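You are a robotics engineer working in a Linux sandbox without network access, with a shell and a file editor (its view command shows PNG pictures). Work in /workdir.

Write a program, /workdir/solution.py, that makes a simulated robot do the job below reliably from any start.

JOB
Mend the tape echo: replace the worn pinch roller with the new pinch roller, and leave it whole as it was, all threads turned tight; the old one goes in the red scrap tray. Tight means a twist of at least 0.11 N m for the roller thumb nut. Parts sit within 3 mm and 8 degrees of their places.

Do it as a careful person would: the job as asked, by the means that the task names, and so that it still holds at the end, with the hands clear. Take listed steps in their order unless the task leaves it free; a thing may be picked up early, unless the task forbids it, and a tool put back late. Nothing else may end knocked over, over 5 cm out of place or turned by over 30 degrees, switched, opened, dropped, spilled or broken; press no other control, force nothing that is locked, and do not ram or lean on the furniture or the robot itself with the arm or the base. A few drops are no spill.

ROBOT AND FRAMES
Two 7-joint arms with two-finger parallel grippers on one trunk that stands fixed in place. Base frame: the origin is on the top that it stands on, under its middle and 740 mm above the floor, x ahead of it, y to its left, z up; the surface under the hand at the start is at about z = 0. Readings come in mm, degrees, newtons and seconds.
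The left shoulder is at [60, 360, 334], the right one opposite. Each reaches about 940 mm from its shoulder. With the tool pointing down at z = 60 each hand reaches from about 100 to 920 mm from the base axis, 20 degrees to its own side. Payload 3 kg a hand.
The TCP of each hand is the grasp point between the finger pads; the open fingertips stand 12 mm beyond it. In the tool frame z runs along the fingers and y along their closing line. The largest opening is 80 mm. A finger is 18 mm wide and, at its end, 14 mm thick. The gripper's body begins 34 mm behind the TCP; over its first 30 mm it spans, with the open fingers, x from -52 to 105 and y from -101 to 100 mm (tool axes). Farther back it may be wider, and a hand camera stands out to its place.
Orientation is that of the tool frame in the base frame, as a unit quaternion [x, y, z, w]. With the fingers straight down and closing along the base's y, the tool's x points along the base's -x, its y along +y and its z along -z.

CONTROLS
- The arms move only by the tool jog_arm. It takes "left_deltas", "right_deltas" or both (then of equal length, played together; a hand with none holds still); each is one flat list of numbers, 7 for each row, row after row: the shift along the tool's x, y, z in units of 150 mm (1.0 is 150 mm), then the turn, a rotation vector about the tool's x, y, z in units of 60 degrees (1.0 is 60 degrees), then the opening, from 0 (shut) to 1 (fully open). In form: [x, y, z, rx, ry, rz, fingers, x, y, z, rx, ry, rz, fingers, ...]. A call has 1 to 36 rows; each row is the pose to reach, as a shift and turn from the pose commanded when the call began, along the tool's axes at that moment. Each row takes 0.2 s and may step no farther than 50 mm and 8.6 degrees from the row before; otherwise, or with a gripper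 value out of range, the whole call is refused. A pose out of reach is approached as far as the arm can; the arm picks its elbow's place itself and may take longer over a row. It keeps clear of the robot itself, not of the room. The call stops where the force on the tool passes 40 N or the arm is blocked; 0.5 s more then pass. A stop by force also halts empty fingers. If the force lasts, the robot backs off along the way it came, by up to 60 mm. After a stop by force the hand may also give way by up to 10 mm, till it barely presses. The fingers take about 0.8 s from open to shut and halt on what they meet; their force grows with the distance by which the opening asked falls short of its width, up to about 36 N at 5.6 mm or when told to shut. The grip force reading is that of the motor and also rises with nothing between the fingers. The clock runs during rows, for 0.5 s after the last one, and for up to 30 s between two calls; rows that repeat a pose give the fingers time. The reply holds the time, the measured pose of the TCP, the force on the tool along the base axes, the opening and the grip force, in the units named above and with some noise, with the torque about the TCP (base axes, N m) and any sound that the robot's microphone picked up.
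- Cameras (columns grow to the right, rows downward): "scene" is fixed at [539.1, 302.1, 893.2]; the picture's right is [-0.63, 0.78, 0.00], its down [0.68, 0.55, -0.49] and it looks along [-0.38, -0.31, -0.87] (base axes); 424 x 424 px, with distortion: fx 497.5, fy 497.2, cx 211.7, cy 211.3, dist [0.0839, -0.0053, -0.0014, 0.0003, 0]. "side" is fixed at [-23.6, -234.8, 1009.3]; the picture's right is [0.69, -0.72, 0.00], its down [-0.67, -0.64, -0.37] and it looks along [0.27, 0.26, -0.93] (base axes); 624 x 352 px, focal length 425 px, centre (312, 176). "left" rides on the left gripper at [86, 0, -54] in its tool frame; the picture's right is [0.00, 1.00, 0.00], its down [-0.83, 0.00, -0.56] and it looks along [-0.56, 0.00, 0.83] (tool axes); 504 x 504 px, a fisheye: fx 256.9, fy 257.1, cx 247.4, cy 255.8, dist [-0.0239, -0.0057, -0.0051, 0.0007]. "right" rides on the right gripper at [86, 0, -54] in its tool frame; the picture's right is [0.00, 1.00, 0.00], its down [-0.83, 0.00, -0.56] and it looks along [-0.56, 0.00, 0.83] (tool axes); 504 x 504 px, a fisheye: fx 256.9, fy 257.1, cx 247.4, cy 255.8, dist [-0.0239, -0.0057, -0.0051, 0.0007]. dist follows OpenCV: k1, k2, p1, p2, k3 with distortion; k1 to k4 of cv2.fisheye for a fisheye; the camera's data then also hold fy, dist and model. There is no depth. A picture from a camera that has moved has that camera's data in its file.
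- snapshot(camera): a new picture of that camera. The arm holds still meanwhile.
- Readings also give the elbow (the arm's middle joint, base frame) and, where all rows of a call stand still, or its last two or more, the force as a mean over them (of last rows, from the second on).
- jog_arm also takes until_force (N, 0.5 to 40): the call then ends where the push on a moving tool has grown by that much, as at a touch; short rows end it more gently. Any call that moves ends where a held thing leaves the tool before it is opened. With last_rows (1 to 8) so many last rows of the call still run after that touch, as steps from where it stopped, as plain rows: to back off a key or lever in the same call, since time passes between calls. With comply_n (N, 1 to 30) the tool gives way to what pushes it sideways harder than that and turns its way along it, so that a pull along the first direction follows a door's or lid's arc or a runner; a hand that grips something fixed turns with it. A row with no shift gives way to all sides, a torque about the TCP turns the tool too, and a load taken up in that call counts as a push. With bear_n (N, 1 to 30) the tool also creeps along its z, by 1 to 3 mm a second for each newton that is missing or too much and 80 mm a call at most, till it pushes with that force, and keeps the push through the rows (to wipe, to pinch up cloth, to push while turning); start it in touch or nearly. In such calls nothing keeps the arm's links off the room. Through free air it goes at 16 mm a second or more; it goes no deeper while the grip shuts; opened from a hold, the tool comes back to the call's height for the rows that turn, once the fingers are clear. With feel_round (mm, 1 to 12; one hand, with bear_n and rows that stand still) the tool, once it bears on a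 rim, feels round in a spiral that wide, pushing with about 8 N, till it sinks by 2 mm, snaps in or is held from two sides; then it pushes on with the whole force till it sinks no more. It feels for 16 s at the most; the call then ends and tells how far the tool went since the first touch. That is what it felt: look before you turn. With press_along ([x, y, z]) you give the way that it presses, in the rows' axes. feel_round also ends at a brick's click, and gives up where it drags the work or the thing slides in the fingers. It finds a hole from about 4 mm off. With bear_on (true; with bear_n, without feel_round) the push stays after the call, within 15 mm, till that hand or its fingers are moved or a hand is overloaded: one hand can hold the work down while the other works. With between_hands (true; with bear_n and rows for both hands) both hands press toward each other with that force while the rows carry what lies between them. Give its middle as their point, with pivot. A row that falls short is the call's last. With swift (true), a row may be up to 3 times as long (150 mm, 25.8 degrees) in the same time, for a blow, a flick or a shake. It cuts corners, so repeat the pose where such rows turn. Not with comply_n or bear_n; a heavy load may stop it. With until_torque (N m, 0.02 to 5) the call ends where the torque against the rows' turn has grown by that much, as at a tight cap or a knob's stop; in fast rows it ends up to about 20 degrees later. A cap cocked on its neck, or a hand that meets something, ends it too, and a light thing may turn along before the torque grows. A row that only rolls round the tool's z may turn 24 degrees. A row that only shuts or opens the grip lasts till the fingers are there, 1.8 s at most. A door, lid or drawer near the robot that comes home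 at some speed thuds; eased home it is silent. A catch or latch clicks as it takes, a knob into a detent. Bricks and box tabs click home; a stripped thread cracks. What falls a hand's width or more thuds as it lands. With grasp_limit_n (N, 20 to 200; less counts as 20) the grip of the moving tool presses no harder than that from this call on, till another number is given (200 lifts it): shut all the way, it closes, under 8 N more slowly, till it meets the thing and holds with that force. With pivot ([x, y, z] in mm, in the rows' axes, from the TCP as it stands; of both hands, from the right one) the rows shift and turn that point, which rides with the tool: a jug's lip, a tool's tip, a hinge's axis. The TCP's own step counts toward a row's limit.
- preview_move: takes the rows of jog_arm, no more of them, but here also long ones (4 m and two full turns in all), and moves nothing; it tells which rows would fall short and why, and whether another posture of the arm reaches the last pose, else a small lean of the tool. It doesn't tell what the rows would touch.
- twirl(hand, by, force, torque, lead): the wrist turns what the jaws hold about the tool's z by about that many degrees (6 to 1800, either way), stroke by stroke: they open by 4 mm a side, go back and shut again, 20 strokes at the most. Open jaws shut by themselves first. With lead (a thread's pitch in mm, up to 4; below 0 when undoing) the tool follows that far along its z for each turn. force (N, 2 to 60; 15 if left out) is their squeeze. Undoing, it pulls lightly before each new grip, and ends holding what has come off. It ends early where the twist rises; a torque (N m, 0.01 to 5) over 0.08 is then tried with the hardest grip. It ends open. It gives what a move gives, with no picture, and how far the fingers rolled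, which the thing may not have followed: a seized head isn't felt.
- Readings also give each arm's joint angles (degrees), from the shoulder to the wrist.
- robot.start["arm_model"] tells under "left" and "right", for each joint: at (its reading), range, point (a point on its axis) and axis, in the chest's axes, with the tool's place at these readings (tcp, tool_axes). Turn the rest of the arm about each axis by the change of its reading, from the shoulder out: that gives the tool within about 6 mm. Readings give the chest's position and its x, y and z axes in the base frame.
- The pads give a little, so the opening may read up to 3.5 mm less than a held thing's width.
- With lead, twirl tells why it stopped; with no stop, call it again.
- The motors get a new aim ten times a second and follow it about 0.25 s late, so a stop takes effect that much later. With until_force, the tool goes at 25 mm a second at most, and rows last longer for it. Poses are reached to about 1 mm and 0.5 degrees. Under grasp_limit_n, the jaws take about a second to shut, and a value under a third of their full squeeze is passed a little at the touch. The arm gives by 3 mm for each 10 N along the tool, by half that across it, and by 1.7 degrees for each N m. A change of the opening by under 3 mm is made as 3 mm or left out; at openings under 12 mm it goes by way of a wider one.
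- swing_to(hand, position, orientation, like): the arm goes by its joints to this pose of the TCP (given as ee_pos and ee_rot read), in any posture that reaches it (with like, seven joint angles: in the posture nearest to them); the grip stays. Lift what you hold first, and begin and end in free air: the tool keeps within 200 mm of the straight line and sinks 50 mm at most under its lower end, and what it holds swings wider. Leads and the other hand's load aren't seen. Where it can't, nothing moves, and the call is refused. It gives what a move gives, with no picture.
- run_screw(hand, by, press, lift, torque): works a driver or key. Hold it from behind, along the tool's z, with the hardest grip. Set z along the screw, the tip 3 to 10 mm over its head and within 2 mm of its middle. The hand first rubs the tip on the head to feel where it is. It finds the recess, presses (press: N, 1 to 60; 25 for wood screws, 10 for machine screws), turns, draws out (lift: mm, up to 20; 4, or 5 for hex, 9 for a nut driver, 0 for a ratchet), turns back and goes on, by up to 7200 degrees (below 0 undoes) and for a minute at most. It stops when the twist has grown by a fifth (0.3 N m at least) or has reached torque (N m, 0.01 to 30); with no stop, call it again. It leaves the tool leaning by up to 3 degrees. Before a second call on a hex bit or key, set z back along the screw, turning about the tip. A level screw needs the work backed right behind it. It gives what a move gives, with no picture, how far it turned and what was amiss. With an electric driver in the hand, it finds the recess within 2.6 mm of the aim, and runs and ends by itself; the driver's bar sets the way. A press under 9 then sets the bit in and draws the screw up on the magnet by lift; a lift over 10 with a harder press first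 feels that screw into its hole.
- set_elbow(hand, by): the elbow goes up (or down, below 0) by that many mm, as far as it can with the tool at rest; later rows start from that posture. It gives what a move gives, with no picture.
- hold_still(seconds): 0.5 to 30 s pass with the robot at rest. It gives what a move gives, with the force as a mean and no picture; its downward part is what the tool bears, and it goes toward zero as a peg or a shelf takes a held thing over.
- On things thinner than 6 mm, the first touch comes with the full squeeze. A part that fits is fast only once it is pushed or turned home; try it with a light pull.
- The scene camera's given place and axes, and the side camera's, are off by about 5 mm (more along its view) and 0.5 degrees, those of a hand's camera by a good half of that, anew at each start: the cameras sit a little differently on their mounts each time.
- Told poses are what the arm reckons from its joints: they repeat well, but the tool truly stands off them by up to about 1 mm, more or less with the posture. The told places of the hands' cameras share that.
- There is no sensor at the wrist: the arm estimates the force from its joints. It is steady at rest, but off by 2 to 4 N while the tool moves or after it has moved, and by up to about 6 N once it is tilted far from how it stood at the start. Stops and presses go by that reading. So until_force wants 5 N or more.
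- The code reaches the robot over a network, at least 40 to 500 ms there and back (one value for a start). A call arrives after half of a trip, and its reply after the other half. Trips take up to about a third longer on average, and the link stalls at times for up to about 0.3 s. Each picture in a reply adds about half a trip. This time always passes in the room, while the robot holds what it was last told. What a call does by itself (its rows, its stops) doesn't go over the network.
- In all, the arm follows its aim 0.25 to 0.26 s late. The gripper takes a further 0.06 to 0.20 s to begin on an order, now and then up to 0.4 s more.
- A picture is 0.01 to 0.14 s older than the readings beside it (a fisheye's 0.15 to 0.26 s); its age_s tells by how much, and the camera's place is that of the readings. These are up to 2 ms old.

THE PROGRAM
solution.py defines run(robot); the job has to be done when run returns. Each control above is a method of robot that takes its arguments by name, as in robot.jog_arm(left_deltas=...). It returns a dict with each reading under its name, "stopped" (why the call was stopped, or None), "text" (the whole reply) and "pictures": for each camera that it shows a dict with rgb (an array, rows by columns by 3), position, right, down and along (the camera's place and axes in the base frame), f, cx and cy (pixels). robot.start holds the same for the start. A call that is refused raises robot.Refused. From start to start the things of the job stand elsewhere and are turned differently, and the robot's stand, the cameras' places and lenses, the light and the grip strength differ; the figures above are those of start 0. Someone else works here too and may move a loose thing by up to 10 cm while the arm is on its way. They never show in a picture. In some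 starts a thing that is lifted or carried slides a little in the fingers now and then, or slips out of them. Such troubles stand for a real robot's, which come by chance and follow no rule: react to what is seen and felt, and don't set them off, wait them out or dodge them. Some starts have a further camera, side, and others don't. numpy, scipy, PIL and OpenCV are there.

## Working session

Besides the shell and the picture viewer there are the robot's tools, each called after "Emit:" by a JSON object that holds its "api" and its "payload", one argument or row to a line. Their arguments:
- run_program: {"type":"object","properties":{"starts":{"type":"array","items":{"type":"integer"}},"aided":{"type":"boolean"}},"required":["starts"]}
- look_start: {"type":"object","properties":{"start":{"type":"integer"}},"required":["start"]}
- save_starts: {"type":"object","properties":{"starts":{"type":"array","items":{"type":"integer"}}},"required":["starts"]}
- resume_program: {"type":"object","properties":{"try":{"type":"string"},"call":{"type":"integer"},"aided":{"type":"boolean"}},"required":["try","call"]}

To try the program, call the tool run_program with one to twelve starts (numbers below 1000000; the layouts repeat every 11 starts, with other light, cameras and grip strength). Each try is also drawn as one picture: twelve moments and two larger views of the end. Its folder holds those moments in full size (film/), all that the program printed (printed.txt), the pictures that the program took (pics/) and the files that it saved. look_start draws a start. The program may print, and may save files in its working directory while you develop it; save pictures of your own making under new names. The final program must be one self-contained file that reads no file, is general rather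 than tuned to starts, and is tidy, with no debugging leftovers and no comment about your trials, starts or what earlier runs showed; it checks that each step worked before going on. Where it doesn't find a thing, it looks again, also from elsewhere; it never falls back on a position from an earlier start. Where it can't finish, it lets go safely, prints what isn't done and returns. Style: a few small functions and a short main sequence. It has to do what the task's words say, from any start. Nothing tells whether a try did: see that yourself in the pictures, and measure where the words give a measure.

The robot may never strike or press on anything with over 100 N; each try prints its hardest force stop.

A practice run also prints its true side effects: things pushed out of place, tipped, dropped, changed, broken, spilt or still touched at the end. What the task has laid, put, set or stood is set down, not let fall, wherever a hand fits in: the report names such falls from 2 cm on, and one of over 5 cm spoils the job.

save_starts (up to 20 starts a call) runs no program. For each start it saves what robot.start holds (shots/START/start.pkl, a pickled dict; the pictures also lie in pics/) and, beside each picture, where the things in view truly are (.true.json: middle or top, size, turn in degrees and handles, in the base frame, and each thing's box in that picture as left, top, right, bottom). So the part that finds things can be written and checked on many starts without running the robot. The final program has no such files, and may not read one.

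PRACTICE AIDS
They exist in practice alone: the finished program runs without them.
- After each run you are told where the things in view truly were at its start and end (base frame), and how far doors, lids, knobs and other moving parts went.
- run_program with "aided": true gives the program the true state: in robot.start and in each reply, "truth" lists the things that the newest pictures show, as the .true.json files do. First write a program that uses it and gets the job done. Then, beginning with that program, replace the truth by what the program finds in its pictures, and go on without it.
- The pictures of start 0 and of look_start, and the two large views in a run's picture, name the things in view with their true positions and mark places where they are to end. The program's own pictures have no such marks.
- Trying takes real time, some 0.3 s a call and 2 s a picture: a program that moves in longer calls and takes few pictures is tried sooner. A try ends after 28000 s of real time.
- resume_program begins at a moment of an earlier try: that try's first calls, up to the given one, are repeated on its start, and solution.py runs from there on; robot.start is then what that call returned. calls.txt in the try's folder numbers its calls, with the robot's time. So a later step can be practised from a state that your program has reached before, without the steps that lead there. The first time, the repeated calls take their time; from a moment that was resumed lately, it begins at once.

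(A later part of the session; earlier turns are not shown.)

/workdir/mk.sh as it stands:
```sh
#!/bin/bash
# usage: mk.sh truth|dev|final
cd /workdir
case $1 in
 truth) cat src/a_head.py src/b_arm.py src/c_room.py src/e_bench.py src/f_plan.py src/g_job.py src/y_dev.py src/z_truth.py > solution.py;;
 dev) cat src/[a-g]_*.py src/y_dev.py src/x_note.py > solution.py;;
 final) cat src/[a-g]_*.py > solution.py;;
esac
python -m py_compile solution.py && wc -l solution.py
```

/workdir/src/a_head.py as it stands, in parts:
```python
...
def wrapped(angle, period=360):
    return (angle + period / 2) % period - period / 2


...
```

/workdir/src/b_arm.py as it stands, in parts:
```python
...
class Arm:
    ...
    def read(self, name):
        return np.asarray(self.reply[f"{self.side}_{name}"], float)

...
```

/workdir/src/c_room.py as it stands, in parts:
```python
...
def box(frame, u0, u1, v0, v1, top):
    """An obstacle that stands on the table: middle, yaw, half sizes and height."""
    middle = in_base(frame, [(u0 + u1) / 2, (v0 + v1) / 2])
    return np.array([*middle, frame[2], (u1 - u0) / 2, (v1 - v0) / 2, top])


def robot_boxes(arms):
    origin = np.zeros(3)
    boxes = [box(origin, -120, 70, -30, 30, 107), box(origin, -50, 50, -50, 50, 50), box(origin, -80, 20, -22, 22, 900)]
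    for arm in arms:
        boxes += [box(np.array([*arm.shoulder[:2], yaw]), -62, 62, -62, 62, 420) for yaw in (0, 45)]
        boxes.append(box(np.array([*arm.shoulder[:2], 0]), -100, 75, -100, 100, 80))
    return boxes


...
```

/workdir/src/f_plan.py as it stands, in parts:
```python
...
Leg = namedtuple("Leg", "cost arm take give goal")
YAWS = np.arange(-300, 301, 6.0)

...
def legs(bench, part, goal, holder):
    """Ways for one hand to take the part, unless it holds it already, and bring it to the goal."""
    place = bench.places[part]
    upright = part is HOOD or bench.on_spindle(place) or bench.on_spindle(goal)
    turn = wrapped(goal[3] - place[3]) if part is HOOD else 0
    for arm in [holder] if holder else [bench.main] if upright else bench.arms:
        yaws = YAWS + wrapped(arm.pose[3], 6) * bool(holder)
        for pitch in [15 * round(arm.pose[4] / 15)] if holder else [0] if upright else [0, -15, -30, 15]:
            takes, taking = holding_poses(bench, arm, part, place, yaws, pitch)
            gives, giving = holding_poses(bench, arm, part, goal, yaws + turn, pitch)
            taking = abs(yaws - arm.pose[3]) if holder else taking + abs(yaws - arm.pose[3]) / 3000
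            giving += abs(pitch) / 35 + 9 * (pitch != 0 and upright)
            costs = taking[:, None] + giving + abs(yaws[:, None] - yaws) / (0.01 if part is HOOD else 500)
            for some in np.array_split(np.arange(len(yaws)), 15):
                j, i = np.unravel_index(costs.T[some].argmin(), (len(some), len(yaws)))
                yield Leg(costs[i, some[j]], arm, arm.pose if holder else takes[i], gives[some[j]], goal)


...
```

View /workdir/tmp/a.png

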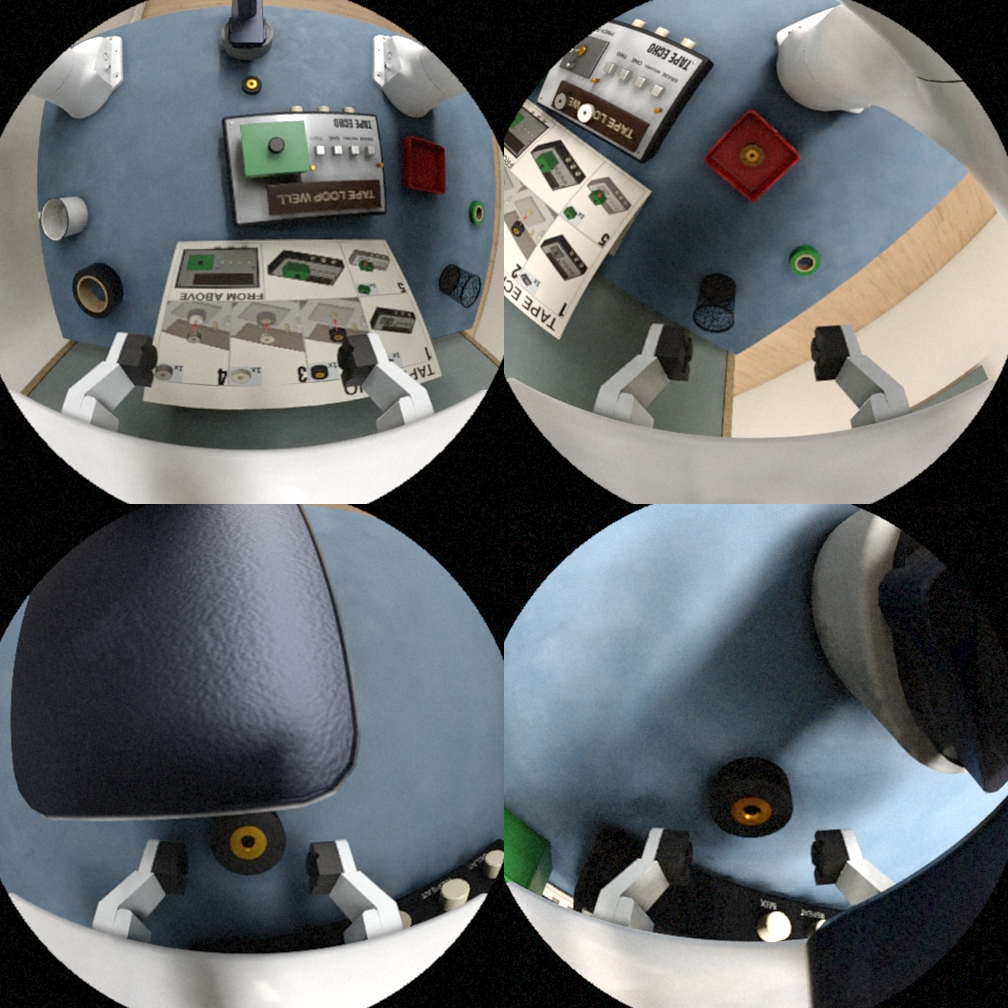

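```bash
cd /workdir; python - <<'EOF'
import re
s=open('src/c_room.py').read()
s=s.replace("box(origin, -120, 70, -30, 30, 107), box(origin, -50, 50, -50, 50, 50)","box(origin, -120, 64, -25, 25, 107), box(origin, -45, 45, -45, 45, 50)")
open('src/c_room.py','w').write(s)
s=open('src/f_plan.py').read()
s=s.replace("YAWS = np.arange(-300, 301, 6.0)","YAWS = np.arange(-300, 301, 4.0)").replace("wrapped(arm.pose[3], 6)","wrapped(arm.pose[3], 4)")
open('src/f_plan.py','w').write(s)
EOF
./mk.sh truth; time python tmp/fake.py
```

```text
635 solution.py
0 left machine [ 175.1 -134.8  -12. ] 1.2
     hood left 1.14 [ 181. -136.  137.    0.    0.] [ 435.  -270.    75.     0.2    0. ] 1.4s [127 127 127  86  86  86  44  44]
     worn roller left 0.87 [ 175.1 -134.8   90.   -40.     0. ] [290.4 -11.   86.  -39.8   0. ] 0.3s [124 124 121  94  94]
     worn roller right 0.52 [290.4 -11.   86.  148.    0. ] [310.  207.   18.  148.2   0. ] 0.8s [91 91 91 91 49 49 49]
     new roller left 0.61 [ 260. -285.   14. -232.    0.] [ 175.1 -134.8   90.  -223.8    0. ] 1.0s [ 73  76  83  95 124 124]
1 right machine [242.2 -45.7  16. ] 1.3
     hood right 1.34 [248. -44. 137.  16.   0.] [ 405.  -195.    75.    16.2    0. ] 1.4s [127 127 127 106  76  76  28]
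     worn roller right 1.07 [242.2 -45.7  90.   40.    0. ] [274.  339.   18.   32.2   0. ] 0.4s [124 124 106  94  94  94  86  83  73  49  49]
     new roller left 1.53 [ 204.  -281.    15.8 -192.    15. ] [ 285.9  117.7   87.8 -191.8   15. ] 0.8s [ 28  28  75  77 121 125 125 125 123  98  98]
     new roller right 0.47 [285.9 117.7  86.   44.    0. ] [242.2 -45.7  90.   44.2   0. ] 0.2s [ 91  94  95 109 124]
2 right machine [256.   38.4   6. ] 1.1
     hood right 1.07 [262.  39. 137.   8.   0.] [ 330.  -120.    75.     8.2    0. ] 1.4s [127 127 127 106  76  28]
     worn roller right 0.82 [256.   38.4  90.   32.    0. ] [327.4 191.7  86.   32.2   0. ] 0.3s [124 124 106  95  94]
     worn roller right 1.14 [327.4 191.7  86.   36.    0. ] [246.  380.   18.   44.2   0. ] 0.8s [91 94 94 83 49 49]
     new roller right 1.00 [116.   8.  14.  44.   0.] [256.   38.4  90.   32.2   0. ] 1.0s [ 73  76  76 124 124]
3 left machine [ 237.8 -144.1  -29. ] 1.1
     hood left 0.64 [ 243. -147.  137.  -28.    0.] [ 225.  -315.    75.   -27.8    0. ] 1.3s [127 127 127  86  76]
     worn roller left 0.83 [ 237.8 -144.1   90.    -4.     0. ] [384.1 -59.4  86.   -3.8   0. ] 0.3s [124 124 106  95  94]
     worn roller right 0.51 [384.1 -59.4  86.  152.    0. ] [278.  183.   18.  152.2   0. ] 0.7s [94 94 94 94 91 73 49 49]
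     new roller right 0.91 [ 431. -325.   14.  168.    0.] [384.1 -59.4  86.  168.2   0. ] 0.8s [71 71 71 41 83 94 94 91]
     new roller left 0.03 [384.1 -59.4  86.   -4.    0. ] [ 237.8 -144.1   90.    -3.8    0. ] 0.2s [ 91  94  95 109 124]
4 right machine [266.2   0.4  15. ] 1.2
     hood right 0.71 [272.   2. 137.  16.   0.] [ 420.  -120.    75.    16.2    0. ] 1.4s [127 127 127 109  76  76]
     worn roller right 0.83 [266.2   0.4  90.   40.    0. ] [312.7 163.   86.   40.2   0. ] 0.3s [124 124 106  95  94]
     worn roller right 1.49 [312.7 163.   86.   32.    0. ] [254.  391.   18.   32.2   0. ] 0.7s [91 86 86 83 49 49 49]
     new roller left 1.75 [ 172.  -266.    17.5   -4.   -30. ] [312.7 163.   89.5  -3.8 -30. ] 0.7s [ 28  28  44  76  92 114 129 131 131 124 101  94]
     new roller right 0.04 [312.7 163.   86.   40.    0. ] [266.2   0.4  90.   40.2   0. ] 0.2s [ 91  94  95 109 124]
5 left machine [198.  -99.8  -2. ] 1.2
     hood left 1.70 [ 204. -100.  137.  -52.    0.] [495.  255.   75.  -51.8   0. ] 1.3s [127 127 127  94  94  94 104 134 194 224 224 224  28]
     worn roller left 0.94 [198.  -99.8  90.  -32.    0. ] [290.   42.1  86.  -31.8   0. ] 0.3s [124 124 121  94  94]
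     worn roller right 0.47 [290.   42.1  86.   28.    0. ] [247.  264.   18.   28.2   0. ] 0.8s [91 86 86 83 49 49 46]
     new roller left 0.55 [ 294. -244.   14. -228.    0.] [ 198.   -99.8   90.  -211.8    0. ] 0.9s [ 73  76  83  95 124 124]
6 left machine [181.1 -47.  -10. ] 1.3
     hood left 1.40 [187. -48. 137. -12.   0.] [435.  240.   75.  -11.8   0. ] 1.4s [127 127 127  94  94  94  94  86  76  28  28]
     worn roller left 1.28 [181.1 -47.   90.  -40.    0. ] [291.9  80.7  86.  -39.8   0. ] 0.3s [124 124 121  94  94]
     worn roller right 0.54 [291.9  80.7  86.  140.    0. ] [211.  255.   18.  124.2   0. ] 0.8s [91 94 94 94 91 49]
     new roller left 0.07 [ 249. -244.   14.  -44.    0.] [181.1 -47.   90.  -39.8   0. ] 0.9s [ 28  73  73  83 106 124 124]
7 left machine [ 277.  -310.5    5. ] 1.2
     hood left 1.09 [ 283. -310.  137.    4.    0.] [360.  -15.   75.    4.2   0. ] 1.4s [127 127 127  94  94  94  94  94  76]
     worn roller left 0.59 [ 277.  -310.5   90.   -24.     0. ] [187.   -2.   18.  -19.8   0. ] 0.3s [124 124  94  94  94  91  76  73  49]
     new roller right 2.02 [ 206.  -556.    17.5  -44.   -30. ] [ 351.1 -158.5   89.5  -19.8  -30. ] 0.8s [ 28  28  28  28  78  94 105 105 105 101 101  94]
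     new roller left 0.06 [ 351.1 -158.5   86.   -24.     0. ] [ 277.  -310.5   90.   -23.8    0. ] 0.2s [ 91  94 106 121 124]
8 left machine [225.3 -29.2 -17. ] 1.2
     hood left 0.59 [231. -31. 137. -16.   0.] [ 195.  -180.    75.   -15.8    0. ] 1.4s [127 127 127 114  76]
     worn roller left 0.86 [225.3 -29.2  90.    8.    0. ] [350.9  84.   86.    8.2   0. ] 0.3s [124 124 106  95  94]
     worn roller right 0.51 [350.9  84.   86.  188.    0. ] [246.  323.   18.  188.2   0. ] 0.8s [91 94 94 94 91 49 49 46]
     new roller left 0.02 [ 381. -255.   14.    8.    0.] [225.3 -29.2  90.    8.2   0. ] 0.9s [ 28  37  73  76  83 106 121 124]
9 left machine [ 271.1 -215.8    8. ] 1.2
     hood left 1.17 [ 277. -215.  137.    8.    0.] [ 270.  -375.    75.     8.2    0. ] 1.3s [127 127 127 106  76]
     worn roller left 0.87 [ 271.1 -215.8   90.   -20.     0. ] [337.  -60.1  86.  -19.8   0. ] 0.3s [124 124 121  94  94]
     worn roller right 0.50 [337.  -60.1  86.   40.    0. ] [ 93.  150.   18.   44.2   0. ] 0.7s [91 94 94 94 91 46 58 58 49]
     new roller left 0.54 [121. -70.  14.   0.   0.] [ 271.1 -215.8   90.     4.2    0. ] 1.0s [ 28  76  76  76  76 124 124]
10 left machine [ 288.4 -167.2   22. ] 1.2
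     hood left 0.68 [ 294. -165.  137.   12.    0.] [ 375.  -300.    75.    12.2    0. ] 1.4s [127 127 127 106  76]
     worn roller left 0.86 [ 288.4 -167.2   90.    -8.     0. ] [314.8  -0.2  86.   -7.8   0. ] 0.3s [124 124 121  94  94]
     worn roller right 0.64 [314.8  -0.2  86.  172.    0. ] [199.  195.   18.  120.2   0. ] 0.6s [91 91 91 91 49 49 46]
     new roller left 0.71 [ 224. -381.   14. -188.    0.] [ 288.4 -167.2   90.  -187.8    0. ] 0.9s [ 28  47  73  76 121 124 124]
real	0m58.015s
user	0m55.824s
sys	0m1.384s
```

Emit:
{"api": "run_program", "payload": {
  "starts": [34,35,36,37,38,39,40,41,42,43,44,45],
  "aided": true
}}

```text
start 34: the program ran to its end; ended at 675 s after 238 calls; force stops 1, the hardest at 74 N; side effects: none; picture: runs/012_start34/film.png
truly, at the start (base frame, mm): tape echo middle [246.0, 23.0, 55.0], turned -74.0 degrees; new pinch roller middle [204.0, -281.0, 8.0], turned 53.0 degrees; green roller hood middle [248.0, -44.0, 101.0], turned -74.0 degrees; red scrap tray inside top [274.0, 339.0, 4.0], turned -101.0 degrees; tape echo leaflet middle [560.0, 70.0, 133.0], turned -89.0 degrees; pen pot middle [510.0, 470.0, 49.0], turned -71.0 degrees; duct tape middle [520.0, -380.0, 24.0], turned -105.0 degrees
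truly, at the end (base frame, mm): tape echo middle [246.0, 23.0, 55.0], turned -74.0 degrees; new pinch roller middle [243.0, -45.0, 84.0], turned 54.0 degrees; white roller washer middle [243.0, -46.0, 96.0], turned -74.0 degrees; roller thumb nut middle [242.0, -45.0, 107.0], turned -47.0 degrees; green roller hood middle [248.0, -44.0, 101.0], turned -74.0 degrees; worn pinch roller middle [275.0, 340.0, 12.0], turned -79.0 degrees; red scrap tray inside top [273.0, 341.0, 4.0], turned -102.0 degrees

start 35: the program ran to its end; ended at 608 s after 208 calls; force stops 0; side effects: none; picture: runs/012_start35/film.png
truly, at the start (base frame, mm): tape echo middle [271.0, 105.0, 55.0], turned -84.0 degrees; new pinch roller middle [116.0, 8.0, 8.0], turned -71.0 degrees; green roller hood middle [262.0, 39.0, 101.0], turned -84.0 degrees; red scrap tray inside top [246.0, 380.0, 4.0], turned -91.0 degrees; tape echo leaflet middle [513.0, 77.0, 133.0], turned -89.0 degrees; pen pot middle [510.0, 520.0, 49.0], turned -71.0 degrees; insulating tape middle [330.0, 600.0, 10.0], turned -76.0 degrees; red scrap tray middle [246.0, 380.0, 18.0], turned -91.0 degrees
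truly, at the end (base frame, mm): tape echo middle [271.0, 105.0, 55.0], turned -84.0 degrees; new pinch roller middle [256.0, 39.0, 84.0], turned -83.0 degrees; green roller hood middle [262.0, 39.0, 101.0], turned -84.0 degrees; worn pinch roller middle [246.0, 380.0, 12.0], turned -73.0 degrees; red scrap tray inside top [246.0, 381.0, 4.0], turned -91.0 degrees

start 36: the program ran to its end; ended at 709 s after 247 calls; force stops 0; side effects: none; picture: runs/012_start36/film.png
truly, at the start (base frame, mm): tape echo middle [288.0, -97.0, 55.0], turned -119.0 degrees; new pinch roller middle [431.0, -325.0, 8.0], turned -70.0 degrees; green roller hood middle [243.0, -147.0, 101.0], turned -119.0 degrees; red scrap tray inside top [278.0, 183.0, 4.0], turned -74.0 degrees; tape echo leaflet middle [599.0, -102.0, 133.0], turned -96.0 degrees; enamel mug middle [400.0, -600.0, 40.0], turned -102.0 degrees; duct tape middle [570.0, -530.0, 24.0], turned -105.0 degrees; pen pot middle [560.0, 320.0, 49.0], turned -71.0 degrees
truly, at the end (base frame, mm): tape echo middle [288.0, -97.0, 55.0], turned -119.0 degrees; new pinch roller middle [237.0, -144.0, 84.0], turned -66.0 degrees; green roller hood middle [243.0, -147.0, 101.0], turned -119.0 degrees; worn pinch roller middle [279.0, 183.0, 12.0], turned -89.0 degrees; red scrap tray inside top [278.0, 184.0, 4.0], turned -74.0 degrees

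start 37: the program ran to its end; ended at 670 s after 243 calls; force stops 0; side effects: none; picture: runs/012_start37/film.png
truly, at the start (base frame, mm): tape echo middle [270.0, 69.0, 55.0], turned -75.0 degrees; new pinch roller middle [173.0, -266.0, 8.0], turned -114.0 degrees; green roller hood middle [272.0, 2.0, 101.0], turned -75.0 degrees; red scrap tray inside top [254.0, 391.0, 4.0], turned -103.0 degrees; tape echo leaflet middle [590.0, 159.0, 133.0], turned -85.0 degrees; duct tape middle [570.0, -330.0, 24.0], turned -105.0 degrees; pen pot middle [560.0, 520.0, 49.0], turned -71.0 degrees; red scrap tray middle [254.0, 391.0, 18.0], turned -103.0 degrees
truly, at the end (base frame, mm): tape echo middle [269.0, 69.0, 55.0], turned -75.0 degrees; new pinch roller middle [265.0, 0.0, 84.0], turned 173.0 degrees; white roller washer middle [265.0, 0.0, 96.0], turned -82.0 degrees; roller thumb nut middle [265.0, 0.0, 107.0], turned -22.0 degrees; green roller hood middle [271.0, 2.0, 101.0], turned -75.0 degrees; worn pinch roller middle [255.0, 392.0, 12.0], turned -84.0 degrees; red scrap tray inside top [255.0, 392.0, 4.0], turned -103.0 degrees

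start 38: the program ran to its end; ended at 740 s after 222 calls; force stops 1, the hardest at 40 N; side effects: none; picture: runs/012_start38/film.png
truly, at the start (base frame, mm): tape echo middle [223.0, -35.0, 55.0], turned -92.0 degrees; new pinch roller middle [294.0, -244.0, 8.0], turned -51.0 degrees; green roller hood middle [204.0, -100.0, 101.0], turned -92.0 degrees; red scrap tray inside top [247.0, 264.0, 4.0], turned -108.0 degrees; tape echo leaflet middle [483.0, -48.0, 133.0], turned -94.0 degrees; duct tape middle [570.0, -430.0, 24.0], turned -105.0 degrees; enamel mug middle [400.0, -500.0, 40.0], turned -102.0 degrees
truly, at the end (base frame, mm): tape echo middle [223.0, -35.0, 55.0], turned -92.0 degrees; new pinch roller middle [198.0, -99.0, 84.0], turned -35.0 degrees; green roller hood middle [204.0, -100.0, 101.0], turned -92.0 degrees; worn pinch roller middle [245.0, 265.0, 12.0], turned -92.0 degrees; red scrap tray inside top [248.0, 266.0, 4.0], turned -108.0 degrees

start 39: the program ran to its end; ended at 1374 s after 677 calls; force stops 7, the hardest at 65 N; side effects: none; picture: runs/012_start39/film.png
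truly, at the start (base frame, mm): tape echo middle [214.0, 14.0, 55.0], turned -100.0 degrees; new pinch roller middle [250.0, -244.0, 8.0], turned -177.0 degrees; green roller hood middle [187.0, -48.0, 101.0], turned -100.0 degrees; red scrap tray inside top [211.0, 255.0, 4.0], turned -102.0 degrees; tape echo leaflet middle [509.0, -64.0, 133.0], turned -104.0 degrees; pen pot middle [560.0, 420.0, 49.0], turned -71.0 degrees; duct tape middle [570.0, -430.0, 24.0], turned -105.0 degrees; red scrap tray middle [211.0, 255.0, 18.0], turned -102.0 degrees
truly, at the end (base frame, mm): tape echo middle [207.0, 19.0, 55.0], turned -103.0 degrees; new pinch roller middle [171.0, -39.0, 84.0], turned 171.0 degrees; white roller washer middle [171.0, -39.0, 96.0], turned 139.0 degrees; roller thumb nut middle [171.0, -39.0, 107.0], turned -77.0 degrees; green roller hood middle [240.0, -345.0, 38.0], turned -104.0 degrees; worn pinch roller middle [211.0, 255.0, 12.0], turned -116.0 degrees; red scrap tray inside top [211.0, 256.0, 4.0], turned -102.0 degrees
Stopped: the hood does not get to its place. Not done: hood on.

start 40: the program ran to its end; ended at 653 s after 370 calls; force stops 0; side effects: none; picture: runs/012_start40/film.png
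truly, at the start (base frame, mm): tape echo middle [294.0, -243.0, 55.0], turned -85.0 degrees; new pinch roller middle [206.0, -556.0, 8.0], turned 21.0 degrees; green roller hood middle [283.0, -310.0, 101.0], turned -85.0 degrees; red scrap tray inside top [187.0, -2.0, 4.0], turned -63.0 degrees; enamel mug middle [400.0, -700.0, 40.0], turned -102.0 degrees; duct tape middle [570.0, -630.0, 24.0], turned -105.0 degrees; tape echo leaflet middle [596.0, -281.0, 133.0], turned -90.0 degrees
truly, at the end (base frame, mm): tape echo middle [268.0, -226.0, 55.0], turned -97.0 degrees; new pinch roller middle [238.0, -288.0, 84.0], turned 32.0 degrees; white roller washer middle [238.0, -287.0, 96.0], turned -101.0 degrees; roller thumb nut middle [238.0, -288.0, 113.0], turned -101.0 degrees; green roller hood middle [360.0, -16.0, 38.0], turned -85.0 degrees; worn pinch roller middle [188.0, -2.0, 12.0], turned -85.0 degrees; red scrap tray inside top [187.0, -3.0, 4.0], turned -63.0 degrees
Stopped: the thumb nut does not get to its place. Not done: thumb nut on and tight, hood on.

start 41: the program ran to its end; ended at 638 s after 213 calls; force stops 0; side effects: none; picture: runs/012_start41/film.png
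truly, at the start (base frame, mm): tape echo middle [265.0, 26.0, 55.0], turned -107.0 degrees; new pinch roller middle [380.0, -255.0, 8.0], turned -75.0 degrees; green roller hood middle [231.0, -31.0, 101.0], turned -107.0 degrees; red scrap tray inside top [246.0, 323.0, 4.0], turned -127.0 degrees; duct tape middle [570.0, -380.0, 24.0], turned -105.0 degrees; tape echo leaflet middle [561.0, 6.0, 133.0], turned -98.0 degrees; enamel mug middle [400.0, -450.0, 40.0], turned -102.0 degrees; pen pot middle [560.0, 470.0, 49.0], turned -71.0 degrees
truly, at the end (base frame, mm): tape echo middle [265.0, 26.0, 55.0], turned -107.0 degrees; new pinch roller middle [225.0, -29.0, 84.0], turned -68.0 degrees; green roller hood middle [231.0, -31.0, 101.0], turned -107.0 degrees; worn pinch roller middle [247.0, 324.0, 12.0], turned -115.0 degrees; red scrap tray inside top [247.0, 323.0, 4.0], turned -127.0 degrees

start 42: the program ran to its end; ended at 688 s after 213 calls; force stops 0; side effects: none; picture: runs/012_start42/film.png
truly, at the start (base frame, mm): tape echo middle [284.0, -148.0, 55.0], turned -82.0 degrees; new pinch roller middle [121.0, -71.0, 8.0], turned 126.0 degrees; green roller hood middle [277.0, -215.0, 101.0], turned -82.0 degrees; red scrap tray inside top [93.0, 150.0, 4.0], turned -92.0 degrees; tape echo leaflet middle [542.0, -30.0, 133.0], turned -87.0 degrees; enamel mug middle [350.0, -550.0, 40.0], turned -102.0 degrees; duct tape middle [520.0, -480.0, 24.0], turned -105.0 degrees
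truly, at the end (base frame, mm): tape echo middle [284.0, -148.0, 55.0], turned -82.0 degrees; new pinch roller middle [271.0, -216.0, 84.0], turned 130.0 degrees; green roller hood middle [277.0, -215.0, 101.0], turned -82.0 degrees; worn pinch roller middle [93.0, 151.0, 12.0], turned -75.0 degrees; red scrap tray inside top [93.0, 151.0, 4.0], turned -92.0 degrees

start 43: the program ran to its end; ended at 350 s after 139 calls; force stops 0; side effects: none; picture: runs/012_start43/film.png
truly, at the start (base frame, mm): tape echo middle [285.0, -98.0, 55.0], turned -68.0 degrees; new pinch roller middle [224.0, -381.0, 8.0], turned 20.0 degrees; green roller hood middle [294.0, -165.0, 101.0], turned -68.0 degrees; red scrap tray inside top [199.0, 195.0, 4.0], turned -103.0 degrees; tape echo leaflet middle [563.0, -184.0, 133.0], turned -88.0 degrees; enamel mug middle [350.0, -600.0, 40.0], turned -102.0 degrees; duct tape middle [520.0, -530.0, 24.0], turned -105.0 degrees
truly, at the end (base frame, mm): tape echo middle [285.0, -98.0, 55.0], turned -68.0 degrees; new pinch roller middle [224.0, -381.0, 8.0], turned 20.0 degrees; white roller washer middle [342.0, -66.0, 76.0], turned -31.0 degrees; roller thumb nut middle [364.0, -120.0, 78.0], turned -67.0 degrees; green roller hood middle [376.0, -300.0, 38.0], turned -68.0 degrees; worn pinch roller middle [301.0, -66.0, 77.0], turned -71.0 degrees; red scrap tray inside top [199.0, 195.0, 4.0], turned -103.0 degrees
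Stopped: tilted worn roller. Not done: worn roller into the tray, new roller on, washer on, thumb nut on and tight, hood on.

start 44: the program ran to its end; ended at 717 s after 228 calls; force stops 0; side effects: none; picture: runs/012_start44/film.png
truly, at the start (base frame, mm): tape echo middle [210.0, -76.0, 55.0], turned -102.0 degrees; new pinch roller middle [260.0, -285.0, 8.0], turned 143.0 degrees; green roller hood middle [181.0, -136.0, 101.0], turned -102.0 degrees; red scrap tray inside top [310.0, 207.0, 4.0], turned -76.0 degrees; tape echo leaflet middle [529.0, 24.0, 133.0], turned -91.0 degrees; enamel mug middle [350.0, -550.0, 40.0], turned -102.0 degrees; duct tape middle [520.0, -480.0, 24.0], turned -105.0 degrees; red scrap tray middle [310.0, 207.0, 18.0], turned -76.0 degrees; pen pot middle [510.0, 370.0, 49.0], turned -71.0 degrees
truly, at the end (base frame, mm): tape echo middle [210.0, -76.0, 55.0], turned -102.0 degrees; new pinch roller middle [175.0, -135.0, 84.0], turned 151.0 degrees; green roller hood middle [181.0, -136.0, 101.0], turned -102.0 degrees; worn pinch roller middle [310.0, 207.0, 12.0], turned -98.0 degrees; red scrap tray inside top [310.0, 208.0, 4.0], turned -76.0 degrees

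start 45: the program ran to its end; ended at 801 s after 251 calls; force stops 2, the hardest at 56 N; side effects: none; picture: runs/012_start45/film.png
truly, at the start (base frame, mm): tape echo middle [246.0, 23.0, 55.0], turned -74.0 degrees; new pinch roller middle [204.0, -281.0, 8.0], turned 53.0 degrees; green roller hood middle [248.0, -44.0, 101.0], turned -74.0 degrees; red scrap tray inside top [274.0, 339.0, 4.0], turned -102.0 degrees; tape echo leaflet middle [560.0, 70.0, 133.0], turned -89.0 degrees; pen pot middle [510.0, 470.0, 49.0], turned -71.0 degrees; duct tape middle [520.0, -380.0, 24.0], turned -105.0 degrees; red scrap tray middle [274.0, 339.0, 18.0], turned -102.0 degrees; enamel mug middle [350.0, -450.0, 40.0], turned -102.0 degrees
truly, at the end (base frame, mm): tape echo middle [246.0, 23.0, 55.0], turned -74.0 degrees; new pinch roller middle [242.0, -46.0, 84.0], turned 49.0 degrees; white roller washer middle [242.0, -45.0, 96.0], turned -81.0 degrees; roller thumb nut middle [242.0, -45.0, 107.0], turned -50.0 degrees; green roller hood middle [248.0, -44.0, 101.0], turned -75.0 degrees; worn pinch roller middle [274.0, 339.0, 12.0], turned -87.0 degrees; red scrap tray inside top [274.0, 340.0, 4.0], turned -102.0 degrees
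```

```bash
cd /workdir; for s in 34 38 45; do echo == $s; grep -n -i "stopped\|REFUSED" runs/012_start$s/log.txt | grep -v "changed by as much\|twist\|come off\|sank" | cut -c1-380; done
```

```text
== 34
216:163 t410 put>slide_on>press jog_a r {'right_deltas': 8, 'bear_n': 8, 'feel_round': 4} [243.1 -44.6 104.7] y27.5 p-0.3 op 26.8 g 38.1 F [-0.6, 0.8, 0.5] q [ -1  -1  62 162   4  19  30] {'the right tool went since the first touch': [0.8, -0.2, -1.0]} stopped in row 8 (right hand): the force on the tool passed its limit at 74 N (the readings are from after the stop); the comma
== 38
138:104 t354 put>set_down>lower jog_a l {'left_deltas': 7, 'until_force': 6} [290.   41.5  86.1] y-32.2 p0.2 op 36.3 g 31.0 F [2.5, 0.0, 0.2] q [ 34   7  18 157  -8  16  27]  stopped in row 7 (left hand): the force on the tool passed its limit at 40 N (the readings are from after the stop); the commanded pose is n
== 45
112:84 t315 put>set_down>lower jog_a r {'right_deltas': 7, 'until_force': 6} [304.6  50.7  86.2] y-132.2 p-0.3 op 26.6 g 42.2 F [0.6, -1.3, 0.3] q [  43   16   15  142  -11   23 -161]  stopped in row 7 (right hand): the force on the tool passed its limit at 40 N (the readings are from after the stop); the commanded pose is 
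128:98 t336 put>set_down>travel jog_a r {'right_deltas': 4} [242.2 -45.3 138.1] y-140.0 p-0.2 op 0.0 g 31.5 F [1.2, -0.6, -0.8] q [  41   -8   20  163    7   25 -165]  stopped in row 4 (right hand): the held thing left the tool; the commanded pose is now the measured one
219:165 t478 put>set_down>lower jog_a r {'right_deltas': 7, 'until_force': 6} [284.9 117.9  84.5] y39.8 p0.0 op 37.2 g 42.6 F [-1.4, -1.1, 0.2] q [ 22  29  40 130 -36  32  50]  stopped in row 7 (right hand): the force on the tool passed its limit at 56 N (the readings are from after the stop); the commanded pose is 
```

```bash
cd /workdir; for s in 39 40; do echo == $s; grep -n "T echo" runs/012_start$s/log.txt | head -20| cut -c1-200; done; echo; grep -n "left the tool" runs/012_*/log.txt | cut -c1-300
```

```text
== 39
1:      T echo [214.0, 14.0, 55.0] yaw -100.0 tilt 0 [0.0, 110.0]
312:      T echo [211.0, 16.0, 55.0] yaw -101.0 tilt 0 [0.0, 110.0]
366:      T echo [210.0, 17.0, 55.0] yaw -102.0 tilt 0 [0.0, 110.0]
370:      T echo [207.0, 20.0, 55.0] yaw -103.0 tilt 0 [0.0, 110.0]
594:      T echo [207.0, 19.0, 55.0] yaw -103.0 tilt 0 [0.0, 110.0]
== 40
1:      T echo [294.0, -243.0, 55.0] yaw -85.0 tilt 0 [0.0, 110.0]
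243:      T echo [290.0, -242.0, 55.0] yaw -87.0 tilt 0 [0.0, 110.0]
249:      T echo [288.0, -241.0, 55.0] yaw -87.0 tilt 0 [0.0, 110.0]
286:      T echo [286.0, -240.0, 55.0] yaw -88.0 tilt 0 [0.0, 110.0]
307:      T echo [284.0, -238.0, 55.0] yaw -90.0 tilt 0 [0.0, 110.0]
328:      T echo [282.0, -237.0, 55.0] yaw -91.0 tilt 0 [0.0, 110.0]
348:      T echo [279.0, -235.0, 55.0] yaw -92.0 tilt 0 [0.0, 110.0]
369:      T echo [277.0, -234.0, 55.0] yaw -93.0 tilt 0 [0.0, 110.0]
390:      T echo [276.0, -232.0, 55.0] yaw -93.0 tilt 0 [0.0, 110.0]
411:      T echo [274.0, -231.0, 55.0] yaw -94.0 tilt 0 [0.0, 110.0]
432:      T echo [272.0, -229.0, 55.0] yaw -95.0 tilt 0 [0.0, 110.0]
454:      T echo [270.0, -228.0, 55.0] yaw -96.0 tilt 0 [0.0, 110.0]
475:      T echo [268.0, -226.0, 55.0] yaw -97.0 tilt 0 [0.0, 110.0]

runs/012_start36/log.txt:214:161 t424 put>slide_on>travel jog_a l {'left_deltas': 9} [323.3 -93.7 108.6] y0.7 p0.1 op 0.0 g 29.2 F [0.6, 0.2, -0.7] q [ 20  23  38 131 -27  33  79]  stopped in row 4 (left hand): the held thing left the tool; the commanded pose is now the measured one
runs/012_start39/log.txt:421:293 t798 put>snap_on>travel jog_a l {'left_deltas': 19} [ 311.7 -325.4  103. ] y176.1 p-0.3 op 0.0 g 26.2 F [-0.9, 1.7, 0.2] q [  56   50   18   80  -18   53 -105]  stopped in row 1 (left hand): the held thing left the tool; the commanded pose is now the measured one
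runs/012_start39/log.txt:757:471 t1063 put>snap_on>travel jog_a l {'left_deltas': 20} [ 264.9 -222.1  132.6] y177.0 p-0.2 op 0.0 g 27.0 F [0.8, 1.1, -0.6] q [  64   27    7  113   -5   40 -109]  stopped in row 8 (left hand): the held thing left the tool; the commanded pose is now the measured one
runs/012_start39/log.txt:974:591 t1242 put>snap_on>travel jog_a l {'left_deltas': 19} [ 223.1 -206.6  151. ] y177.9 p-0.5 op 0.0 g 26.2 F [0.8, 2.0, 0.1] q [ 38  26  36 118 -23  43 -92]  stopped in row 10 (left hand): the held thing left the tool; the commanded pose is now the measured one
runs/012_start40/log.txt:248:184 t480 put>set_down>travel jog_a l {'left_deltas': 2} [ 273.3 -310.3  152.9] y0.2 p-0.1 op 0.0 g 21.4 F [-0.4, -0.7, -0.2] q [66 38  8 90 -6 51 76]  stopped in row 2 (left hand): the held thing left the tool; the commanded pose is now the measured one
runs/012_start40/log.txt:269:200 t495 put>set_down>travel jog_a l {'left_deltas': 1} [ 269.3 -307.3  147.6] y-20.0 p0.3 op 0.0 g 23.5 F [-0.4, -0.3, 0.4] q [63 39 11 91 -9 51 58]  stopped in row 1 (left hand): the held thing left the tool; the commanded pose is now the measured one
runs/012_start40/log.txt:291:216 t509 put>set_down>travel jog_a l {'left_deltas': 1} [ 269.1 -307.4  149.3] y-20.0 p-0.1 op 0.0 g 23.1 F [0.3, -0.7, 0.9] q [63 39 12 91 -9 51 58]  stopped in row 1 (left hand): the held thing left the tool; the commanded pose is now the measured one
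runs/012_start40/log.txt:312:232 t523 put>set_down>travel jog_a l {'left_deltas': 1} [ 266.2 -304.5  149.8] y-24.0 p-0.1 op 0.0 g 23.5 F [-0.1, -0.8, 0.0] q [ 62  38  12  92 -10  51  54]  stopped in row 1 (left hand): the held thing left the tool; the commanded pose is now the measured one
runs/012_start40/log.txt:333:248 t538 put>set_down>travel jog_a l {'left_deltas': 2} [ 262.9 -302.7  152.5] y-27.7 p0.1 op 0.0 g 22.9 F [-0.7, -0.1, -0.7] q [ 62  38  13  92 -10  51  51]  stopped in row 2 (left hand): the held thing left the tool; the commanded pose is now the measured one
runs/012_start40/log.txt:353:264 t553 put>set_down>travel jog_a l {'left_deltas': 1} [ 258.8 -301.7  149.6] y-27.8 p0.1 op 0.0 g 23.6 F [0.1, -0.4, -0.3] q [ 62  37  13  93 -10  50  51]  stopped in row 1 (left hand): the held thing left the tool; the commanded pose is now the measured one
runs/012_start40/log.txt:374:280 t567 put>set_down>travel jog_a l {'left_deltas': 1} [ 255.7 -297.7  147.7] y-20.0 p0.4 op 0.0 g 23.4 F [0.4, 1.2, -0.2] q [ 62  37  13  95 -11  50  60]  stopped in row 1 (left hand): the held thing left the tool; the commanded pose is now the measured one
runs/012_start40/log.txt:395:296 t582 put>set_down>travel jog_a l {'left_deltas': 1} [ 253.6 -298.4  147.4] y-16.1 p0.0 op 0.0 g 23.5 F [-0.5, -0.1, -0.6] q [ 61  37  14  94 -11  50  64]  stopped in row 1 (left hand): the held thing left the tool; the commanded pose is now the measured one
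runs/012_start40/log.txt:416:312 t596 put>set_down>travel jog_a l {'left_deltas': 1} [ 249.6 -296.   148. ] y-11.7 p0.1 op 0.0 g 24.3 F [0.8, 0.0, -0.2] q [ 60  37  17  95 -13  50  70]  stopped in row 1 (left hand): the held thing left the tool; the commanded pose is now the measured one
runs/012_start40/log.txt:437:328 t610 put>set_down>travel jog_a l {'left_deltas': 1} [ 247.5 -293.8  148.6] y-8.0 p-0.0 op 0.0 g 23.7 F [0.0, 0.3, 0.2] q [ 59  36  18  96 -14  50  74]  stopped in row 1 (left hand): the held thing left the tool; the commanded pose is now the measured one
runs/012_start40/log.txt:459:344 t625 put>set_down>travel jog_a l {'left_deltas': 1} [ 244.5 -292.   148.8] y-11.9 p0.0 op 0.0 g 22.9 F [-0.4, -0.4, 0.1] q [ 55  37  22  96 -17  50  72]  stopped in row 1 (left hand): the held thing left the tool; the commanded pose is now the measured one
runs/012_start40/log.txt:480:360 t640 put>set_down>travel jog_a l {'left_deltas': 1} [ 241.1 -289.8  145.7] y-12.0 p0.0 op 0.0 g 23.7 F [-0.1, -0.5, -0.5] q [ 54  37  23  97 -18  50  73]  stopped in row 1 (left hand): the held thing left the tool; the commanded pose is now the measured one
runs/012_start43/log.txt:53:42 t59 put>set_down>travel jog_a l {'left_deltas': 5} [ 294.7 -164.7  191.1] y12.1 p-0.1 op 0.0 g 21.9 F [-0.1, -0.3, 0.5] q [ 97  18 -32 121  13  45  69] {'heard': 'pop'} stopped in row 5 (left hand): the held thing left the tool; the commanded pose is now the measured o
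runs/012_start43/log.txt:68:56 t72 put>set_down>travel jog_a l {'left_deltas': 5} [ 294.  -165.   194.5] y12.0 p-0.3 op 0.0 g 22.0 F [2.1, -0.3, 0.2] q [ 96  17 -31 121  13  45  69]  stopped in row 5 (left hand): the held thing left the tool; the commanded pose is now the measured one
runs/012_start43/log.txt:163:129 t338 put>set_down>travel jog_a l {'left_deltas': 9} [310.2 -29.4 107.4] y-132.0 p-0.0 op 0.0 g 21.5 F [1.0, 1.2, 1.7] q [ 50  11   7 145  -3  24 -72]  stopped in row 8 (left hand): the held thing left the tool; the commanded pose is now the measured one
runs/012_start44/log.txt:53:42 t70 put>set_down>travel jog_a l {'left_deltas': 5} [ 180.7 -135.9  194.1] y-0.0 p0.0 op 0.0 g 33.0 F [-1.6, -1.1, 0.4] q [ 27   8  49 134 -10  41  83] {'heard': 'pop'} stopped in row 5 (left hand): the held thing left the tool; the commanded pose is now the measured on
runs/012_start45/log.txt:128:98 t336 put>set_down>travel jog_a r {'right_deltas': 4} [242.2 -45.3 138.1] y-140.0 p-0.2 op 0.0 g 31.5 F [1.2, -0.6, -0.8] q [  41   -8   20  163    7   25 -165]  stopped in row 4 (right hand): the held thing left the tool; the commanded pose is now the measured one
```

```bash
cd /workdir; sed -n 222,270p runs/012_start40/log.txt | cut -c1-330
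```

```text
166 snap left find ('find', 'washer', array([ 277., -310.,   92.,    5.]), array([ 277., -310.,    5.]))
167 preview {'left_deltas': 15} ok
168 t446 take>travel jog_a l {'left_deltas': 2} [ 276.7 -309.3  145.3] y0.5 p0.5 op 37.2 g 0.1 F [-1.2, 0.1, -1.0] q [66 39  7 90 -6 51 76]  
169 t448 take>travel jog_a l {'left_deltas': 5} [ 363.2 -288.3  145. ] y0.2 p0.0 op 37.2 g 0.0 F [-1.1, -0.6, 0.4] q [60 42  6 85 -5 54 68]  
170 t450 take>travel>lower jog_a l {'left_deltas': 7, 'until_force': 12} [ 363.  -288.3  112.5] y-0.2 p0.1 op 37.2 g 0.1 F [-0.2, 0.2, -0.3] q [60 45  6 85 -6 50 68]  
171 snap left take>find ('find', 'thumb nut', array([ 363., -288.,   72.,    0.]), array([ 277., -310.,    5.]))
172 t451 take jog_a l {'left_deltas': 1} [ 362.9 -288.1  112.5] y-0.2 p0.1 op 37.2 g 0.1 F [-0.2, 0.3, -0.1] q [60 44  6 85 -6 50 68]  
173 t453 take>lower jog_a l {'left_deltas': 6, 'until_force': 12} [ 363.  -288.    84.7] y0.2 p-0.2 op 37.2 g 0.0 F [-0.4, 0.0, 0.4] q [60 47  6 85 -6 48 68]  
174 t454 take>grip jog_a l {'left_deltas': 2} [ 363.1 -288.1   85.6] y0.1 p-0.1 op 24.8 g 30.3 F [0.5, 0.4, 0.4] q [60 47  6 85 -6 48 68]  
175 preview {'left_deltas': 7} ok
176 t455 put>slide_on>travel jog_a l {'left_deltas': 1} [ 362.7 -287.4   99. ] y0.1 p-0.1 op 24.8 g 30.2 F [-0.8, -1.3, -0.1] q [60 46  6 86 -6 49 68]  
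      T thumb nut [363.0, -287.0, 91.0] yaw -77.0 tilt 0 [85.0, 97.0]
177 t458 put>slide_on>travel jog_a l {'left_deltas': 7} [ 276.7 -310.9  137.5] y0.1 p-0.1 op 24.8 g 30.7 F [0.1, 0.7, -0.1] q [66 40  8 89 -6 51 76]  
      T thumb nut [277.0, -311.0, 130.0] yaw -77.0 tilt 0 [124.0, 136.0]
178 t458 put>slide_on>travel>lower jog_a l {'left_deltas': 1, 'until_force': 12} [ 277.4 -310.   136.2] y0.1 p0.2 op 24.8 g 30.0 F [-0.7, 0.3, 1.0] q [66 40  7 89 -6 51 76]  
      T thumb nut [278.0, -310.0, 129.0] yaw -77.0 tilt 0 [123.0, 135.0]
179 t477 put>slide_on>press jog_a l {'left_deltas': 8, 'bear_n': 8, 'feel_round': 4} [ 279.1 -310.3  119.6] y0.2 p0.1 op 23.5 g 29.6 F [8.1, 3.6, 7.0] q [66 42  7 89 -6 50 76] {'the left tool went since the first touch': [2.0, 0.0, -1.1]} 
      T thumb nut [277.0, -310.0, 113.0] yaw -90.0 tilt 0 [107.0, 119.0]
180 t478 put>slide_on>press jog_a l {'left_deltas': 2} [ 279.1 -310.3  119.6] y0.2 p0.1 op 23.5 g 29.7 F [8.4, 2.9, 5.1] q [66 42  7 89 -6 50 76]  
181 preview {'left_deltas': 7} ok
182 t479 put>set_down>travel jog_a l {'left_deltas': 2} [ 273.4 -308.1  119.8] y0.2 p0.0 op 23.5 g 30.3 F [4.3, -5.7, -24.3] q [66 42  7 89 -7 50 76]  
      T echo [290.0, -242.0, 55.0] yaw -87.0 tilt 0 [0.0, 110.0]
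      T new roller [272.0, -308.0, 84.0] yaw 42.0 tilt 0 [76.0, 92.0]
      T washer [271.0, -308.0, 96.0] yaw -90.0 tilt 0 [92.0, 100.0]
      T thumb nut [272.0, -308.0, 113.0] yaw -90.0 tilt 0 [107.0, 119.0]
183 preview {'left_deltas': 7} ok
184 t480 put>set_down>travel jog_a l {'left_deltas': 2} [ 273.3 -310.3  152.9] y0.2 p-0.1 op 0.0 g 21.4 F [-0.4, -0.7, -0.2] q [66 38  8 90 -6 51 76]  stopped in row 2 (left hand): the held thing left the tool; the commanded pose is now the measured one
      T echo [288.0, -241.0, 55.0] yaw -87.0 tilt 0 [0.0, 110.0]
      T new roller [269.0, -307.0, 84.0] yaw 41.0 tilt 0 [76.0, 92.0]
      T washer [269.0, -306.0, 96.0] yaw -91.0 tilt 0 [92.0, 100.0]
      T thumb nut [269.0, -307.0, 113.0] yaw -90.0 tilt 0 [107.0, 119.0]
185 t482 let_go>grip jog_a l {'left_deltas': 2} [ 273.  -310.   152.6] y0.3 p0.0 op 38.0 g 0.0 F [-0.4, 0.6, 0.5] q [66 39  8 89 -6 52 76]  
186 t483 let_go jog_a l {'left_deltas': 3} [ 273.9 -310.4  179.1] y0.3 p0.0 op 38.0 g 0.0 F [-0.2, -0.7, -1.1] q [66 37  8 88 -6 55 76]  
187 t484 let_go>lift_elbow set_e l {'by': 300} [ 273.8 -310.5  178.9] y0.3 p0.0 op 38.0 g 0.0 F [-0.3, -0.7, -1.1] q [66 37  8 88 -6 55 76]  
188 snap left find ('find', 'thumb nut', array([ 273.3, -310.3,    0. ,    5. ]), array([ 277., -310.,    5.]))
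189 preview {'left_deltas': 8} ok
190 t486 take>travel jog_a l {'left_deltas': 1} [ 273.8 -310.5  179. ] y0.3 p0.0 op 38.0 g 0.1 F [-0.3, -0.6, -1.3] q [66 37  8 88 -6 55 76]  
191 t487 take>travel jog_a l {'left_deltas': 3} [ 268.9 -306.1  147.9] y-20.4 p-0.2 op 38.0 g 0.1 F [-0.2, 0.6, 0.1] q [63 39 12 91 -9 51 57]  
192 t488 take>travel>lower jog_a l {'left_deltas': 1, 'until_force': 12} [ 268.6 -306.6  147. ] y-20.2 p-0.2 op 38.0 g 0.1 F [-0.1, 0.2, 0.2] q [63 39 12 91 -9 51 57]  
193 snap left take>find ('find', 'thumb nut', array([ 269., -307.,  107.,    0.]), array([ 277., -310.,    5.]))
194 t489 take jog_a l {'left_deltas': 1} [ 268.6 -308.1  147. ] y-19.7 p-0.0 op 38.0 g 0.0 F [0.0, -0.9, 0.3] q [64 39 11 90 -9 52 58]  
195 t491 take>lower jog_a l {'left_deltas': 6, 'until_force': 12} [ 269.3 -306.8  120.2] y-20.0 p0.2 op 38.0 g 0.1 F [0.0, 0.6, 0.2] q [ 64  41  11  91 -10  49  58]  
196 t492 take>grip jog_a l {'left_deltas': 2} [ 269.3 -307.   120.3] y-20.0 p0.2 op 25.0 g 30.2 F [-0.2, 0.3, 0.6] q [ 64  41  11  91 -10  49  58]  
197 preview {'left_deltas': 3} ok
198 t494 put>slide_on>travel jog_a l {'left_deltas': 2} [ 267.6 -306.2  127.7] y-20.0 p-0.1 op 24.8 g 30.2 F [-0.7, -7.0, -18.5] q [64 40 11 91 -9 50 58]  
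      T thumb nut [269.0, -307.0, 113.0] yaw -94.0 tilt 0 [107.0, 119.0]
199 preview {'left_deltas': 8} ok
200 t495 put>set_down>travel jog_a l {'left_deltas': 1} [ 269.3 -307.3  147.6] y-20.0 p0.3 op 0.0 g 23.5 F [-0.4, -0.3, 0.4] q [63 39 11 91 -9 51 58]  stopped in row 1 (left hand): the held thing left the tool; the commanded pose is now the measured one
      T thumb nut [269.0, -307.0, 113.0] yaw -114.0 tilt 0 [107.0, 119.0]
```

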